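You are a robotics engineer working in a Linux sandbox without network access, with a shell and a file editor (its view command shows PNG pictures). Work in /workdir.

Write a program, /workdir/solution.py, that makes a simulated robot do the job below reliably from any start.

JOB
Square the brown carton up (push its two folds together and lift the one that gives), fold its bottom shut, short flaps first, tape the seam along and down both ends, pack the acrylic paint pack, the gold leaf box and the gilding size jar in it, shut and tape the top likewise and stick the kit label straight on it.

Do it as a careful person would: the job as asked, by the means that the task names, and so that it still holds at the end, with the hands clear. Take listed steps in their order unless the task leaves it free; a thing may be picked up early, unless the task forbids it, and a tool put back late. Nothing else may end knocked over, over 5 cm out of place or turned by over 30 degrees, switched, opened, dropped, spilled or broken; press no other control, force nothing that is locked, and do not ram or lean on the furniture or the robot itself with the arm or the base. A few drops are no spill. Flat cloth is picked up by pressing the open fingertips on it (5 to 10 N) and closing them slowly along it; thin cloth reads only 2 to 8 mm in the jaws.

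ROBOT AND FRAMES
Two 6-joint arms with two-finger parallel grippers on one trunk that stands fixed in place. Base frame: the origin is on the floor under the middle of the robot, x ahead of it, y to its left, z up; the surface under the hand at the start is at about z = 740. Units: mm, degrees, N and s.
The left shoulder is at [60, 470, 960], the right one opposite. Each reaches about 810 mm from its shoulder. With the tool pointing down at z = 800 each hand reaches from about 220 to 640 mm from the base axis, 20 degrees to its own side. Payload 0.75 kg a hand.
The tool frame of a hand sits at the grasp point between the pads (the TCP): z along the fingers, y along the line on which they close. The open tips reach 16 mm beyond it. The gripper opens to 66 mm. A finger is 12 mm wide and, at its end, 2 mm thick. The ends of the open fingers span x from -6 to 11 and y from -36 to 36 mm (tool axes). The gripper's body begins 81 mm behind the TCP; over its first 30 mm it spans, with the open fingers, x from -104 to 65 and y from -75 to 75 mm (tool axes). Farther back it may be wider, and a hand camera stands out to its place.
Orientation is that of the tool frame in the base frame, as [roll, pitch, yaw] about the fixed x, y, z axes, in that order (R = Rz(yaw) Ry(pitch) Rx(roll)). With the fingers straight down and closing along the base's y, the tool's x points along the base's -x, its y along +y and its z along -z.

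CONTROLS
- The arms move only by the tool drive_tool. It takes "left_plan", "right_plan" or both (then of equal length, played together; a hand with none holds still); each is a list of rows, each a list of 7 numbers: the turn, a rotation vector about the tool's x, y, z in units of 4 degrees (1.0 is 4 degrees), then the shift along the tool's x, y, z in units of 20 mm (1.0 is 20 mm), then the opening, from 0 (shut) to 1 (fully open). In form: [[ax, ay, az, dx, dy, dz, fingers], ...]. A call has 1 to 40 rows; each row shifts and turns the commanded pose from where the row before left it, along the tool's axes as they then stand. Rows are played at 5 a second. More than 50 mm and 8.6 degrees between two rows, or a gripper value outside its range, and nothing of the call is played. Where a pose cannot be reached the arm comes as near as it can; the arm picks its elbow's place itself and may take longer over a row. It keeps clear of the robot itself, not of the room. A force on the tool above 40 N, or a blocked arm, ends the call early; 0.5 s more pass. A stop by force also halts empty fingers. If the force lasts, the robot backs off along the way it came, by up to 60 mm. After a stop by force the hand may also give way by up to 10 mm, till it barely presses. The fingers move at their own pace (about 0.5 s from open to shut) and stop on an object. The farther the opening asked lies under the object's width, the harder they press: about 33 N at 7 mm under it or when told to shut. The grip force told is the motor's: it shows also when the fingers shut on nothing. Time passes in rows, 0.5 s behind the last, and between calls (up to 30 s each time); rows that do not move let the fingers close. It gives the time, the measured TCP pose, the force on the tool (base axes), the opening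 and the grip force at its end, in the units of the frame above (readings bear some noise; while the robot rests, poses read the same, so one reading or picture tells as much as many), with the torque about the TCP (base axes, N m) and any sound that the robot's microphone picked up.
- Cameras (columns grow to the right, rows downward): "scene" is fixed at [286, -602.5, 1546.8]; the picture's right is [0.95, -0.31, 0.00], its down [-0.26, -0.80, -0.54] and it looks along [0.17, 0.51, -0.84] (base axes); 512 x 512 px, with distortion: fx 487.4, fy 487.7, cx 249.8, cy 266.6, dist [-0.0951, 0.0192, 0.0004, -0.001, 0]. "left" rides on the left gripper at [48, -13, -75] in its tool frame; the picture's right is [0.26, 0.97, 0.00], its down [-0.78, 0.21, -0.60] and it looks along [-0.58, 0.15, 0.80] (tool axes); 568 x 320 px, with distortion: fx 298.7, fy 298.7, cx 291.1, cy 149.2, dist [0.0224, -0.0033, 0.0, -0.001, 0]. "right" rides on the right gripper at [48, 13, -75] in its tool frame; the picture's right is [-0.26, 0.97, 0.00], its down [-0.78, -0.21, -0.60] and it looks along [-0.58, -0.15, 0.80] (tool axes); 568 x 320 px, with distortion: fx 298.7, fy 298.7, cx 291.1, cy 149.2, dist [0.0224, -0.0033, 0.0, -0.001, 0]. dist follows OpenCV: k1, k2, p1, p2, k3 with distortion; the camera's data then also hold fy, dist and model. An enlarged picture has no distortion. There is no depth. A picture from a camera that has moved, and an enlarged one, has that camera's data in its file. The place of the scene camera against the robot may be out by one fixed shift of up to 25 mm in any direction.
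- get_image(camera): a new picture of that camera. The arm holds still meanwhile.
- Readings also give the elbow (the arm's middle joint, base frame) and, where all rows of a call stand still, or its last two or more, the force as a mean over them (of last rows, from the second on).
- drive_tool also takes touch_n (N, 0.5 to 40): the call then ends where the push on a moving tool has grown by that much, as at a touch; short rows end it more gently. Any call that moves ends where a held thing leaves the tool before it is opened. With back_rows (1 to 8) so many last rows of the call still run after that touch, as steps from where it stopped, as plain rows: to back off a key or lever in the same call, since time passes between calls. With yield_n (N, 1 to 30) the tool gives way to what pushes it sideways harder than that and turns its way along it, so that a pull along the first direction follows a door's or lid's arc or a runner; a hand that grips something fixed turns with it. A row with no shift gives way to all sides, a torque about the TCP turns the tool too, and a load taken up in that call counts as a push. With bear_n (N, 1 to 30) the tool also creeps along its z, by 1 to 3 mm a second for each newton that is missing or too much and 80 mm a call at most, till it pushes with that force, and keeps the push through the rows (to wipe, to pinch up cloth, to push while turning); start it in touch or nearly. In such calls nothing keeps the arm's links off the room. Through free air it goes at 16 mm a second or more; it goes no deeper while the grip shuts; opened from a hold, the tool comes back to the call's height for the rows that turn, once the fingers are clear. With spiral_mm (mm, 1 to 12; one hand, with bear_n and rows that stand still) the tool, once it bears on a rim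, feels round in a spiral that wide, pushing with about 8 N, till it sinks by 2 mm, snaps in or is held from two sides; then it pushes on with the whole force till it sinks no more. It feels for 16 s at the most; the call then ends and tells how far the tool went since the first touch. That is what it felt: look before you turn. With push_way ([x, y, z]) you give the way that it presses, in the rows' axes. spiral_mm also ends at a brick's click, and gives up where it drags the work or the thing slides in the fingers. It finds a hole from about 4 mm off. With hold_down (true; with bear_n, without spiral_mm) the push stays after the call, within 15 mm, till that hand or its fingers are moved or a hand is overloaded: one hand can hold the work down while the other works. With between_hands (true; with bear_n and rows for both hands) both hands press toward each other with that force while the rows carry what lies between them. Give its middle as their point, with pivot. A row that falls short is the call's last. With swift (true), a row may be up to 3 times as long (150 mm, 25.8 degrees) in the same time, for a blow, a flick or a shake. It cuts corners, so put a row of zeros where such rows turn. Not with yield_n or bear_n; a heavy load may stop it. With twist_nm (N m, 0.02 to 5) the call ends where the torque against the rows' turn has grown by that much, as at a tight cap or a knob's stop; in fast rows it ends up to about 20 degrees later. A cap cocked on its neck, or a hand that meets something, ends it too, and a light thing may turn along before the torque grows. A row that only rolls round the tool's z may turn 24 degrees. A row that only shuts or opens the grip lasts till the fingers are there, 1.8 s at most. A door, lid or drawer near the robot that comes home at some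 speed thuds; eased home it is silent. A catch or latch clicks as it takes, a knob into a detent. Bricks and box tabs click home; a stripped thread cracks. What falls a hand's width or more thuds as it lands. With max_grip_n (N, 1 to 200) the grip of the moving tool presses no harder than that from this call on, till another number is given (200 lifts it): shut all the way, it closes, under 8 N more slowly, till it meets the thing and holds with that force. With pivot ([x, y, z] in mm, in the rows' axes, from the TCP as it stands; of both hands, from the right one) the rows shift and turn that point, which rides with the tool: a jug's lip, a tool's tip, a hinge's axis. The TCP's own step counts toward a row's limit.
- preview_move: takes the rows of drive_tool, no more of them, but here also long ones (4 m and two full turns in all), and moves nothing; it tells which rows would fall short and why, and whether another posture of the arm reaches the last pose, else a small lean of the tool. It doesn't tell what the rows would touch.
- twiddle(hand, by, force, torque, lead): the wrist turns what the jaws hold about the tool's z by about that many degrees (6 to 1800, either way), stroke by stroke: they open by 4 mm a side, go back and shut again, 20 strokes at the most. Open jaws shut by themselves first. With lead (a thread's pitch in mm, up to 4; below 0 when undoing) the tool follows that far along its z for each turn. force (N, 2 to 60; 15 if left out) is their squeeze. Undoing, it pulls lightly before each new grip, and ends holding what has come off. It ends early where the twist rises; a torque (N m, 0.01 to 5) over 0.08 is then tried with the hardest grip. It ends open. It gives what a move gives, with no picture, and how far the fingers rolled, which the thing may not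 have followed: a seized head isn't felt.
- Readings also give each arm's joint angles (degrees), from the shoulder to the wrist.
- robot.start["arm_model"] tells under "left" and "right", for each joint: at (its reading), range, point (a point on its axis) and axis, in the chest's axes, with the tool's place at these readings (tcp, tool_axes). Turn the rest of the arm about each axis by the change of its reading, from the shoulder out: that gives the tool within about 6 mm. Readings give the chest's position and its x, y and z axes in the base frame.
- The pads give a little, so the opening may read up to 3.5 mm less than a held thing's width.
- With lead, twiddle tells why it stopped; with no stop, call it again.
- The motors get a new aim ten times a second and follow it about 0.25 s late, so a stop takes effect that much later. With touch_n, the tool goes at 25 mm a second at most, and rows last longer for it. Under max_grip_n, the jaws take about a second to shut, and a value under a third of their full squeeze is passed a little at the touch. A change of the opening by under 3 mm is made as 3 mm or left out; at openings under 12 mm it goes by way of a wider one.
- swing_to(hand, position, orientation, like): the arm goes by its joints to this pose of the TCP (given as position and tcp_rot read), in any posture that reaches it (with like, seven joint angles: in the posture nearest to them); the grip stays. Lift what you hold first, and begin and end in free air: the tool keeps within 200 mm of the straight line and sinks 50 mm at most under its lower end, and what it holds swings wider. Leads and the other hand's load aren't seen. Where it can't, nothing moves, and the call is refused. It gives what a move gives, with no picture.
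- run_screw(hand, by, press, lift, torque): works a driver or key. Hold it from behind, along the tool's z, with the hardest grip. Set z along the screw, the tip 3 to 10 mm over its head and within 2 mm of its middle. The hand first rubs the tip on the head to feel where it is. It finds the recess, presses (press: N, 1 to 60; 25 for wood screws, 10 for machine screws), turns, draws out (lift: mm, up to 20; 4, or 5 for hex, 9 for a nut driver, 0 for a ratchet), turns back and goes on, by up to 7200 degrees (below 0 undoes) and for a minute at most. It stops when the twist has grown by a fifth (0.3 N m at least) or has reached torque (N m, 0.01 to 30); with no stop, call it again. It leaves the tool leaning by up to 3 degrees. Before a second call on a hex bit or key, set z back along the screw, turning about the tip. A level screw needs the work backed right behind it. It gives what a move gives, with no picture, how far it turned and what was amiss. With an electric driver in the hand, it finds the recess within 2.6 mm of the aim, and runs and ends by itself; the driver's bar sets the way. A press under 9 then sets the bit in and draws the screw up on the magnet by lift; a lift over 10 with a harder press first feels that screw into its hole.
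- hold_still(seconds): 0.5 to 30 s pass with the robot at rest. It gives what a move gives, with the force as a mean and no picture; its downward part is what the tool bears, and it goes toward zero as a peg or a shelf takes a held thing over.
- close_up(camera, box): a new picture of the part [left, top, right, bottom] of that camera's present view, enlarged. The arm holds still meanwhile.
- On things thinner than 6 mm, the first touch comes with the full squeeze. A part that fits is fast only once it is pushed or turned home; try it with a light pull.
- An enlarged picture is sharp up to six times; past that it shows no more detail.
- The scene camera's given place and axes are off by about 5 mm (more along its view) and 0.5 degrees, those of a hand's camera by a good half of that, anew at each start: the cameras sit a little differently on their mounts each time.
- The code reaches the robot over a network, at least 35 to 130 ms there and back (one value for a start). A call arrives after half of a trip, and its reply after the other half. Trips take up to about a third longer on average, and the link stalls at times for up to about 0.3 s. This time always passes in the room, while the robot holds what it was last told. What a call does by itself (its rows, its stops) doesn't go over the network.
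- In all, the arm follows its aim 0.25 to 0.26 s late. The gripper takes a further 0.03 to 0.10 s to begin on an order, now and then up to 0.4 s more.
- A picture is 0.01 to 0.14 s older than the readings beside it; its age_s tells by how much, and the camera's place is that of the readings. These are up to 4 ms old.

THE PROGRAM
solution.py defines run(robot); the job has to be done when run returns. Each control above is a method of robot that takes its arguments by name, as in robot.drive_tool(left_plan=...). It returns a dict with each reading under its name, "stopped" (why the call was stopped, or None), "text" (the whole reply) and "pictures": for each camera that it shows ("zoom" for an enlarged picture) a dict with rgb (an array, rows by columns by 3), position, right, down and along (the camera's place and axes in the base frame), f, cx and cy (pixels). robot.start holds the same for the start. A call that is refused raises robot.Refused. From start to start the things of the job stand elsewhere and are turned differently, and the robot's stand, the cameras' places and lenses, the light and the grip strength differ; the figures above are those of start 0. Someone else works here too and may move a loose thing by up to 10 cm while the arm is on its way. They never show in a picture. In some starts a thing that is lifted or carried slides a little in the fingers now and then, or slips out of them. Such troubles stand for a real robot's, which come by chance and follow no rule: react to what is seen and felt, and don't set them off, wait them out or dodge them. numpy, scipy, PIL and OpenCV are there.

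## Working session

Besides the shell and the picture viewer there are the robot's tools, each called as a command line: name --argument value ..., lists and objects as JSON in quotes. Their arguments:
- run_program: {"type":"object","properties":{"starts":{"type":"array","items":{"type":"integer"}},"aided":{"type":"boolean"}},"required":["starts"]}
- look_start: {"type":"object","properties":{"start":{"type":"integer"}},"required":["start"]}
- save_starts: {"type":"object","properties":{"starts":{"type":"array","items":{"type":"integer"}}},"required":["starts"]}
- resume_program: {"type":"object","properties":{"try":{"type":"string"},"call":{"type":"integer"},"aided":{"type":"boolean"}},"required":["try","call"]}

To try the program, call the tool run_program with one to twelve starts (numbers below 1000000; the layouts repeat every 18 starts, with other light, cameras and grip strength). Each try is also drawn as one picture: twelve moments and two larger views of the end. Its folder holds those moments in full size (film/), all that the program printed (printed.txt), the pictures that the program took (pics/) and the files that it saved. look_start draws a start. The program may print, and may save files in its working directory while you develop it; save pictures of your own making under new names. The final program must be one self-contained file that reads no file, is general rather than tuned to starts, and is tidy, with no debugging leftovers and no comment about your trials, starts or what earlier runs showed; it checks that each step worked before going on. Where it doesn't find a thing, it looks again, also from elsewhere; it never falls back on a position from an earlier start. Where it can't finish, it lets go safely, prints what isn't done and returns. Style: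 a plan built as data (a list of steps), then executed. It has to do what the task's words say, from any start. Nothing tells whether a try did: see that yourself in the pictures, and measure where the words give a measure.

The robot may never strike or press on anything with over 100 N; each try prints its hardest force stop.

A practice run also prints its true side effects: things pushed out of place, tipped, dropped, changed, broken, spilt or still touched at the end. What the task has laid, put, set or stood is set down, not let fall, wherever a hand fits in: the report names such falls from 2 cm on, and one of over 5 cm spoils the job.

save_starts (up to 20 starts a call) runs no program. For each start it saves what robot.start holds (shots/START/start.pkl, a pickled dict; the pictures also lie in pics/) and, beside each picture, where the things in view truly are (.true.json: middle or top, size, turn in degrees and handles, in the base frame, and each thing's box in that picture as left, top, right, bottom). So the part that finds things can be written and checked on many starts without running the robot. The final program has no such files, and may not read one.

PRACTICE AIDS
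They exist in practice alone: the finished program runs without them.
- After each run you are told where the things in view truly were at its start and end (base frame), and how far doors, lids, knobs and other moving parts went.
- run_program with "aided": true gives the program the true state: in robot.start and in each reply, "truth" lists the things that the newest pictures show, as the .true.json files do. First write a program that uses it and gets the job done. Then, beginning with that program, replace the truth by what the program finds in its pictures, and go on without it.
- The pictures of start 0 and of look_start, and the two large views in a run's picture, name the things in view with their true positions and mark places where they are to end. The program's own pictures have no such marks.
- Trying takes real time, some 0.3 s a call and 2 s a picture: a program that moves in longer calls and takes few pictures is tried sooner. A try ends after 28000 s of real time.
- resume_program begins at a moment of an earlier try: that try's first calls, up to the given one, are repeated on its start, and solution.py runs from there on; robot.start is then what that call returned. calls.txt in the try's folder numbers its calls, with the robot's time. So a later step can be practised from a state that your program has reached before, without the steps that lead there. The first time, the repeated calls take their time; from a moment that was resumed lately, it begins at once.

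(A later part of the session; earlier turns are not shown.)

View /workdir/v/a.jpg

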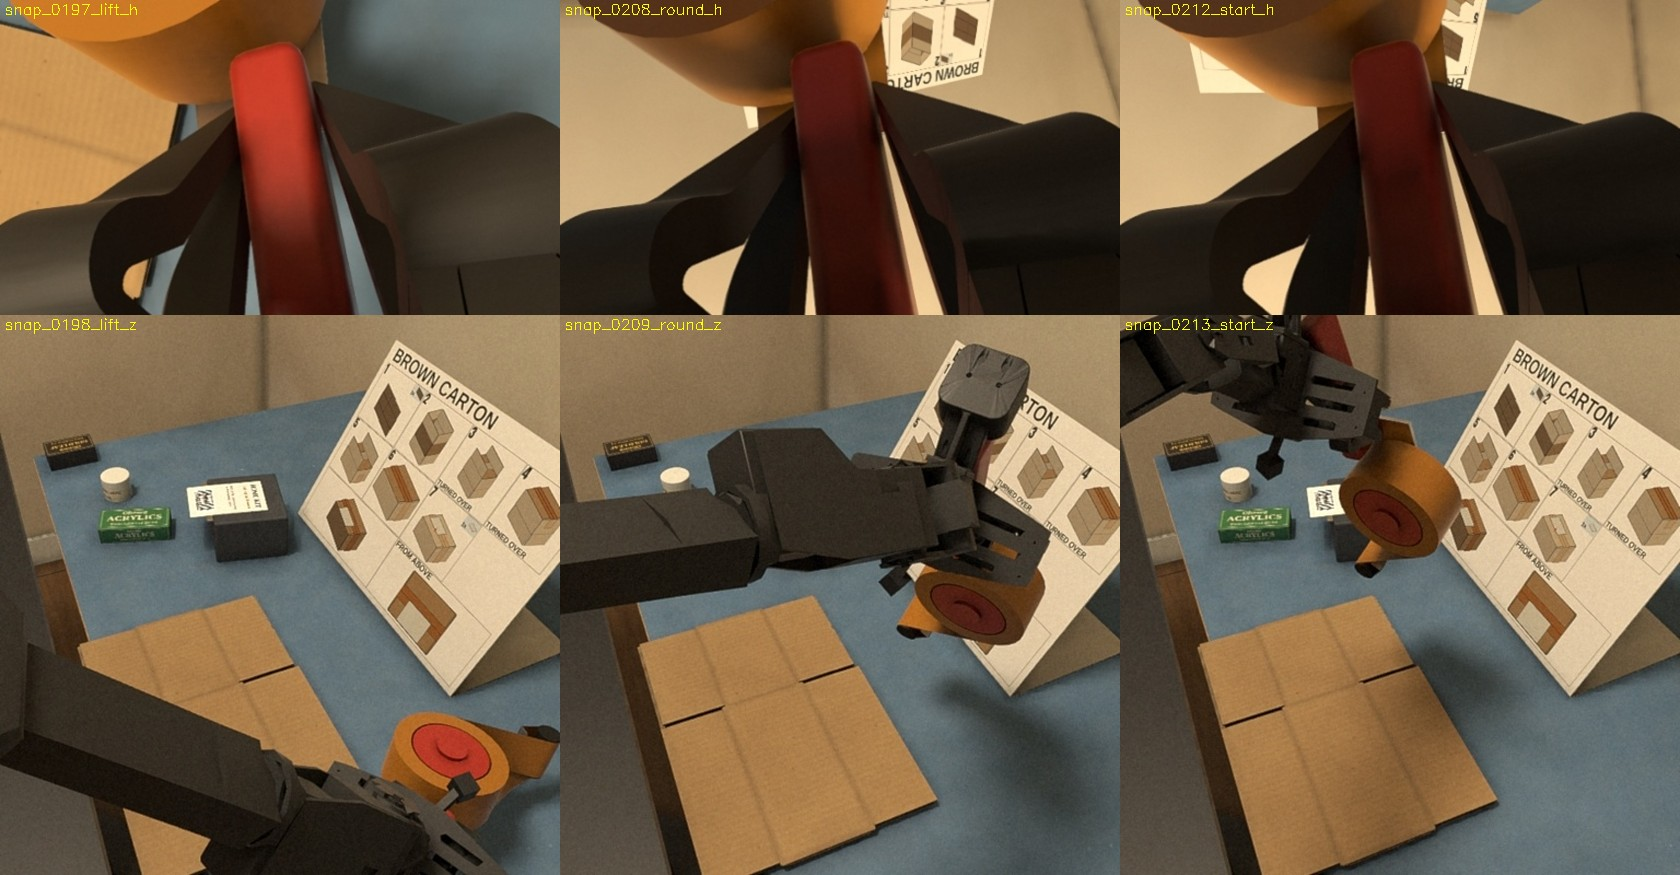

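```bash
cd /workdir/src; wc -l *.py; cat build.sh; cat s5_steps.py | head -420
```

```text
    66 dev_common.py
   140 dev_log.py
    58 dry.py
    54 off.py
   193 s1_geom.py
   444 s2_arm.py
   252 s3_world.py
   294 s4_1pic.py
   263 s4_2eyes.py
  1001 s5_steps.py
   117 s6_main.py
  2882 total
#!/bin/bash
# build.sh 'json cfg' extra files...
cd /workdir/src; echo "$1" > cfg.json; shift
cat s1_geom.py s2_arm.py s3_world.py s4_*.py s5_*.py s6_main.py dev_common.py dev_log.py "$@" > ../solution.py
python -m py_compile ../solution.py
python - <<'P'
import json,pickle
c=json.load(open('cfg.json'))
if c.get('from'): print('resume',c['from'],pickle.load(open(f"/workdir/runs/{c['from']}/ck{c['first']:02d}.pkl",'rb'))['n'])
P
# ---------------------------------------------------------------------------- shared moves

class Grasp(NamedTuple):
    """How a hand holds a thing."""
    arm: Arm
    pose: np.ndarray    # of the hand, in the thing's frame
    width: float
    opening: float      # with which the hand comes to the thing
    squeeze: float
    load: Load

    @property
    def holds(self):
        return abs(self.arm.width - self.width) < 4


class Job:
    """The robot at work, with what it knows and what it holds."""

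    def __init__(self, robot):
        self.rig = Rig(robot)
        self.scene = Scene()
        self.eyes = Eyes(self.rig, self.scene)
        self.left, self.right = self.rig.arms
        self.held = None        # a thing in hand, the grasp, and the pose it was taken from
        self.retries = 0        # of the present step

    def begin(self, *tracks):
        """Bring the arms to the starts of their tracks."""
        for track in tracks:
            self.rig.travel(track.arm, track.rows[0, :6], self.scene.room(), track.rows[0, 6])

    def play(self, name, *tracks, **options):
        self.rig.play(*(track[name] for track in tracks), **options)

    def close_in(self, *tracks):
        self.play("near", *tracks)
        self.rig.settle(*(track.arm for track in tracks))

    def approach(self, *tracks):
        self.begin(*tracks)
        self.close_in(*tracks)

    def reach(self, thing, plan, what, hands=2):
        """Plan a move, clear its way and bring the hands of its first tracks close to the thing;
        all over again if the thing then turns out to be elsewhere."""
        for attempt in range(6):
            move = feasible(plan(), what)
            if move.cartons and make_way(self, move):
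                continue
            tracks = move.tracks[:hands]
            idle = self.rig.other(tracks[0].arm)
            if idle.is_free and ball_gaps(tracks[0].balls(), idle.body()).min() < (40 if hands == 2 else 150):
                self.eyes.rest(idle, origin(thing.pose))
            self.begin(*tracks)
            if self.eyes.confirm(thing, 2, attempt):
                self.close_in(*tracks)
                if self.eyes.confirm(thing, 5, attempt):
                    return move
                self.rig.play(*(track["near"].reversed() for track in tracks))
            self.eyes.find(thing)
        raise Trouble(f"the {thing.name} does not stay in one place")

    def pick_up(self, thing, grasp, track):
        arm = grasp.arm
        self.play("in", track)
        require(np.linalg.norm(arm.miss) < 8, f"the hand does not get round the {thing.name}")
        self.play("shut", track, max_grip_n=grasp.squeeze)
        require(grasp.holds, f"the jaws have missed the {thing.name}")
        self.held = thing, grasp, arm.target @ invert(grasp.pose)
        arm.load, thing.pose = grasp.load, None
        self.play("lift", track)
        self.check_hold()

    def check_hold(self):
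        thing, grasp, _ = self.held
        require(grasp.holds, f"the {thing.name} has slipped")

    def set_down(self, track):
        """Set down the thing in hand; returns its pose."""
        _, grasp, _ = self.held
        self.approach(track)
        self.check_hold()
        self.play("down", track)
        pose = grasp.arm.target @ invert(grasp.pose)
        self.held, grasp.arm.load = None, Load()
        self.play("open", track)
        self.play("leave", track)
        return pose

    def put_back(self):
        thing, grasp, home = self.held
        self.set_down(feasible(put_track(grasp, home, self.scene.room()), f"put the {thing.name} back"))
        thing.pose = home

    def draw_back(self, arm, ways=((40, 40), (50, 0), (0, 50), (0, 0))):
        """Ease the hand's push, open it a little if it is empty, and take it up and back."""
        grip = arm.row[6] if arm.load.weight else min(1, (arm.width + 10) / JAWS)
        ways = ({"away": [Key(arm.target, grip, rows=3), Key(shift(z=up) @ arm.target @ back(out), grip)]}
                for up, out in ways)
        self.play("away", feasible(best_track(arm, ways, Room([]), start=arm.row), "draw back"))

    def let_go(self):
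        """Put back what is in hand, free both hands, and look for what has slipped."""
        lost = None
        if self.held and self.held[1].arm.width < self.held[1].width - 4:
            lost, grasp, home = self.held
            lost.pose = shift(*(origin(grasp.arm.pose) - origin(home @ grasp.pose))[:2]) @ home
            self.held, grasp.arm.load = None, Load()
        for arm in (self.right, self.left):
            with suppress(Trouble):
                self.draw_back(arm)
                if self.held and self.held[1].arm is arm:
                    self.put_back()
        if lost:
            self.eyes.find(lost)


class Move(NamedTuple):
    """Tracks for the hands, and the shapes that the carton goes through meanwhile."""
    tracks: tuple
    cartons: tuple = ()
    limit: float = AMPLE
    grasp: Grasp = None

    @property
    def spare(self):
        return min([self.limit] + [track.spare for track in self.tracks])

    def carton_balls(self):
        return np.array([as_balls(np.vstack([panel.dots(25) for panel in carton.boxes()]))
                         for carton in self.cartons])

    def heeding(self, room):
        """The move, rated also by how near the carton comes to the things in the room."""
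        if self.spare <= 0:
            return self
        balls = self.carton_balls()
        gap = gaps(balls, room.boxes)
        return self._replace(limit=min(self.limit, gap.min() + max(0, AMPLE - gap[0]) - 1,
                                       room.loose_gaps(balls[1:] if len(balls) > 1 else balls).min() - 3))

    def touches(self, item):
        balls = [track.balls() for track in self.tracks] + [self.carton_balls()] * bool(self.cartons)
        return min(gaps(each, [item.box()]).min() for each in balls) < IN_THE_WAY


def best_track(arm, variants, room, **how):
    return best_of(Track(arm, legs, room, **how) for legs in variants)


def feasible(option, what):
    require(option is not None and option.spare > 0, f"no room or reach to {what}")
    return option


def pick_track(grasp, poses, room, lift=80):
    """The best way to take a thing from above, as if it had one of these poses."""
    def legs(pose):
        def key(opening, up=0, **how):
            return Key(shift(z=up) @ pose @ grasp.pose, opening, **how)

        return {"near": [key(grasp.opening, 90), key(grasp.opening, 40)], "in": [key(grasp.opening, pace=10)],
                "shut": [key(0), key(0, rows=7)], "lift": [key(0, lift, pace=15)]}

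    return best_track(grasp.arm, map(legs, poses), room)


def put_track(grasp, pose, room, clear=80):
    def key(opening, up=0, **how):
        return Key(shift(z=up) @ pose @ grasp.pose, opening, **how)

    held, loose = grasp.width / JAWS, min(1, (grasp.width + 10) / JAWS)
    legs = {"near": [key(held, clear), key(held, 14)], "down": [key(held, 1, pace=4)],
            "open": [key(loose, rows=3)], "leave": [key(loose, clear + 10, pace=15)]}
    track = Track(grasp.arm, legs, room, load=grasp.load)
    if track.rows is not None:
        track.rows[:track.spans["down"][-1].stop, 6] = 0
    return track


def work_room(scene):
    """The obstacles for work on the carton."""
    return Room(scene.boxes(scene.carton, *scene.items), [item.box() for item in scene.loose_items()])


def make_way(job, *moves):
    """Set aside the loose items that lie in the way of these moves; tells if there were any."""
    for count in range(2 * len(job.scene.items)):
        blocking = [item for item in job.scene.loose_items() if any(m.touches(item) for m in moves)]
        if not blocking:
            return count > 0
        set_aside(job, blocking, moves)
    raise Trouble("things remain in the way")


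# ---------------------------------------------------------------------------- moving the carton

class Hold(NamedTuple):
    """A hand on the carton: its pose (or one for each stage), opening and push in the carton's frame."""
    pose: np.ndarray
    grip: float
    push: np.ndarray
    friction: float = 0.0       # that the hand has to overcome on the way


def carrying(hold, way):
    """A hand that takes the carton along by pressing on it."""
    hands, pushes = way @ hold.pose, way[:, :3, :3] @ hold.push

    def key(stage, gap=0, lift=0, pressed=0, pull=NOWHERE, **how):
        return Key(shift(*(lift * Z - gap * unit(pushes[stage]))) @ hands[stage], hold.grip,
                   pressed * pushes[stage] + pull, **how)

    steps = np.diff(origin(hands), axis=0)
    pulls = hold.friction * steps / (np.linalg.norm(steps, axis=1, keepdims=True) + .1)
    return {"near": [key(0, 30, 40), key(0, 15)],
            "take": [key(0, rows=3), key(0, pressed=1, rows=3)],
            "move": [key(stage, pressed=1, pull=pull, pace=12) for stage, pull in enumerate(pulls, 1)]
            + [key(-1, pressed=1)],
            "leave": [key(-1, rows=3), key(-1, 15), key(-1, 30, 40)]}


def carry_move(job, carton, way, left_ways, right_ways):
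    """The best of each hand's ways to take the carton through the poses of `way`."""
    room = work_room(job.scene)
    move = Move((), tuple(replace(carton, pose=pose) for pose in way)).heeding(room)
    for arm, variants in ((job.left, left_ways), (job.right, right_ways)):
        if move.spare > 0:
            move = move._replace(tracks=move.tracks + (best_track(arm, variants, room),))
    return move


def carry(job, move, pinched):
    job.play("take", *move.tracks, max_grip_n=HARDEST)
    if pinched:
        check_pinch(*job.rig.arms)
    job.play("move", *move.tracks)
    job.rig.settle(*job.rig.arms, within=2.5)
    job.scene.carton = move.cartons[-1].upright()
    job.play("leave", *move.tracks)


def level_ways(first, last):
    """Ways along the table from one pose to the other; the turn and the sideways shift each come
    all along, late or early."""
    shares = np.linspace(0, 1, 9)
    timings = [timing.clip(0, 1) for timing in (shares, (shares - .4) / .6, shares / .6)]
    for sideways, turned in itertools.product(timings, timings):
        way = blend(first, last, turned)
        way[:, :3, 3] = origin(first) + np.c_[shares, sideways, shares] * (origin(last) - origin(first))
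        yield way


def drag_move(job, carton, goal):
    """Both hands press on the flat carton and take it along."""
    def ways(side, spots, way):
        for (dip, toward), (x, y) in itertools.product(((58, 70), (50, 50), (50, 90), (38, 65)), spots):
            hand = invert(carton.pose) @ carton.base @ shift(x, y, 14) @ aim(-side * toward, dip)
            yield carrying(Hold(hand, 0, -8 * Y, 4), way)

    return best_of(carry_move(job, carton, way, ways(1, ((-20, 50), (-90, 50), (-90, -30), (-100, 80)), way),
                              ways(-1, ((-20, -190), (-90, -190)), way))
                   for way in level_ways(carton.pose, goal.pose))


def tow_move(job, carton, goal):
    """Each hand sets a long flap of the open carton upright and draws it along the table."""
    def legs(side, style, way):
        wall = NEAR if side > 0 else FAR
        first, last = carton.flaps[0, wall], goal.flaps[0, wall]

        def key(pose, angle, grip=0, out=0, **how):
            return Key(flap_grip(pose, side, angle, *style) @ back(out), grip, **how)

        start, end = way[0], way[-1]
        bends = np.r_[np.linspace(first, last + (last - first) * .8, 8), last]
        return {"near": [key(start, first, .6, 55), key(start, first, .6, 35)],
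                "take": [key(start, first, .6, pace=10), key(start, first), key(start, first, rows=5)],
                "move": [key(start, angle, rows=3) for angle in bends]
                + [key(pose, last, pace=12) for pose in way[1:]],
                "leave": [key(end, last, .5, rows=3), key(end, last, .5, 55)]}

    return best_of(carry_move(job, goal, way, *([legs(side, style, way) for style in FLAP_STYLES]
                                                for side in (1, -1)))
                   for way in level_ways(carton.pose, goal.pose))


def lift_move(job, carton, goal):
    """Both hands squeeze the short walls, lift the carton and set it down as the goal has it."""
    start, end = carton.pose, goal.pose
    swivel = wrap(heading(end) - heading(start))
    tip = turn_of(invert(rot_z(swivel) @ start) @ end)[0]
    shares = np.linspace(0, 1, 9)
    poses = rot_z(shares * swivel) @ start @ rot_x(shares * tip)
    poses[:, :3, 3] = origin(blend(start, end, np.minimum(2 * shares, 1)))
    poses[:, 2, 3] = TABLE + 180 if abs(tip) > 45 else start[2, 3] + 20
    ups = [pose[2, :3].round() for pose in (start, end)]
    spot = np.clip(ups[0] + ups[1], -1, 1) * (0, 24, 28)
    left = math.copysign(1, start[1, 0])
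    way = np.array([start, *poses, end])

    def ways(side):
        level = shift(*(spot + side * (LENGTH / 2 + 6) * X)) @ aim(90 + 90 * side, 0)
        for *leans, roll in itertools.product((0, 16, -16), (0, 16, -16), (0, 180)):
            hands = level @ rot_y(np.interp(np.r_[0, shares, 1], (0, 1), leans)) @ rot_z(roll)
            yield carrying(Hold(hands, .72, -side * 8 * X), way)

    return carry_move(job, carton, way, ways(left), ways(-left))


def relocate(job, mover, goals, work, what):
    """Bring the carton to the first of the goals that leaves room for `work`."""
    def option(goal):
        planned = work(job, goal.upright())
        if planned.spare <= 0:
            return planned, planned
        move = mover(job, job.scene.carton, goal)
        return move._replace(limit=min(move.limit, planned.spare)), planned

    move, planned = best_of(map(option, goals), lambda pair: pair[0].spare)
    make_way(job, feasible(move, what), planned)
    goal = move.cartons[-1]
    move = job.reach(job.scene.carton, lambda: mover(job, job.scene.carton, goal), what)
    carry(job, move, pinched=mover is tow_move)


def turning_places(scene):
    nearest = max(355, scene.near_edge + 85)
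    return [(x, y, toward) for toward in (90, 102) for x in (nearest, nearest + 25)
            for y in (-100, -60, -140, -20, -180)]


def sealing_places(scene):
    nearest = max(370, scene.near_edge + 80)
    return [(x, y, toward) for toward in (126, 123, 129, 120) for x in (nearest, nearest + 15)
            for y in (-145, -130, -160)]


def packing_places(scene):
    nearest = max(335, scene.near_edge + 65)
    return [(x, y, toward) for x in (nearest, nearest + 20) for y in (-20, 10, -50, 40) for toward in (90, 102)]


def tip_move(job, carton, places):
    return best_of(lift_move(job, carton, carton.tipped().moved_to(*p)) for p in places)


def set_carton(job, standing, places, work):
    """Set the carton down at one of the places, standing or lying as asked. If that takes a quarter
    turn, its top goes away from the robot."""
    carton = job.scene.carton
    turned = carton if carton.stands == standing else carton.tipped()
    relocate(job, lift_move, [turned.moved_to(*p) for p in places(job.scene)], work, "turn the carton")


def standing_move(job, carton):
    return tip_move(job, carton, packing_places(job.scene)[:6])


# ---------------------------------------------------------------------------- squaring up

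OVERBEND = 132.0
SQUEEZES = (.12, .4, .72, 1)
RISE = ((4, 25), (6, 25), (11, 18), (20, 10), (30, 6), (45, 4), (60, 3), (75, 3), (88, 3))


def rise_from(shear):
    """The squeeze to begin with, and the angles between the walls on the way up, with theirs."""
    return np.interp(shear, *np.transpose(RISE)), [stage for stage in RISE if stage[0] > min(shear, 80)]


def backing_legs(carton, roll):
    base, (squeeze, rise) = carton.base, rise_from(carton.shear)

    def key(push=0, angle=carton.shear, off=0, up=0, **how):
        dip = 54 - max(0, angle - 40) * .17
        return Key(base @ shift(0, LENGTH / 2 + 1 + off, 2 + up) @ aim(-80, dip, roll), 0,
                   -push * base[:3, 1] - min(push, 2) * Z, **how)

    return {"near": [key(off=20, up=60), key(off=16, up=13)],
            "down": [key(off=3, rows=4)],
            "squeeze": [key(share * squeeze, rows=2) for share in SQUEEZES],
            "lift": [key(force, angle, rows=3) for angle, force in rise],
            "leave": [key(angle=88), key(angle=88, off=60, up=60), key(angle=40, off=130, up=170)]}


def lifting_legs(carton, height, dip, roll):
    """The fingertip meets the fold at that height over the table."""
    base, (squeeze, rise) = carton.base, rise_from(carton.shear)

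    def key(angle=carton.shear, push=0, press=0, out=0, off=0, up=0, **how):
        radius, low = WIDTH + out, np.interp(angle, (11, 30), (height - 5.2, 4.5))
        spot = shift(0, -LENGTH / 2 - 3 - off - radius * cos(angle), low + radius * sin(angle) + up)
        return Key(base @ spot @ aim(80, np.interp(angle, (11, 45), (dip, 54)), roll), 0,
                   push * base[:3, 1] - press * Z, **how)

    return {"near": [key(off=12, up=55), key(off=10, up=8)],
            "down": [key(off=1, rows=4)],
            "squeeze": [key(push=share * squeeze, off=-2, rows=2) for share in SQUEEZES],
            "lift": [key(angle, force, rows=3) for angle, force in rise],
            "hold": [key(88, 3, 10, rows=3)],
            "bend": [key(angle, 0, press, rows=3)
                     for angle, press in ((100, 10), (110, 8), (120, 6), (OVERBEND, 4))],
            "leave": [key(angle, out=1 + (OVERBEND - angle) / 10) for angle in range(130, 75, -4)]
            + [key(60, out=25, up=65)]}


def square_move(job, carton):
    """The left hand backs the left fold; the right one pushes the other fold in, up and over."""
    room = work_room(job.scene)
    cartons = tuple(Carton.lying(carton.base, angle) for angle in (FLAT, 45, 90, 110, OVERBEND))
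    clear = Move((), cartons).heeding(room)
    if clear.spare <= 0:
        return clear
    height = (6.5, 4.5, 8)[job.retries % 3]
    return clear._replace(tracks=(
        best_track(job.left, (backing_legs(carton, roll) for roll in (80, -100)), room),
        best_track(job.right, (lifting_legs(carton, height, dip, roll)
                               for dip in (54, 66) for roll in (-80, 100)), room)))
```

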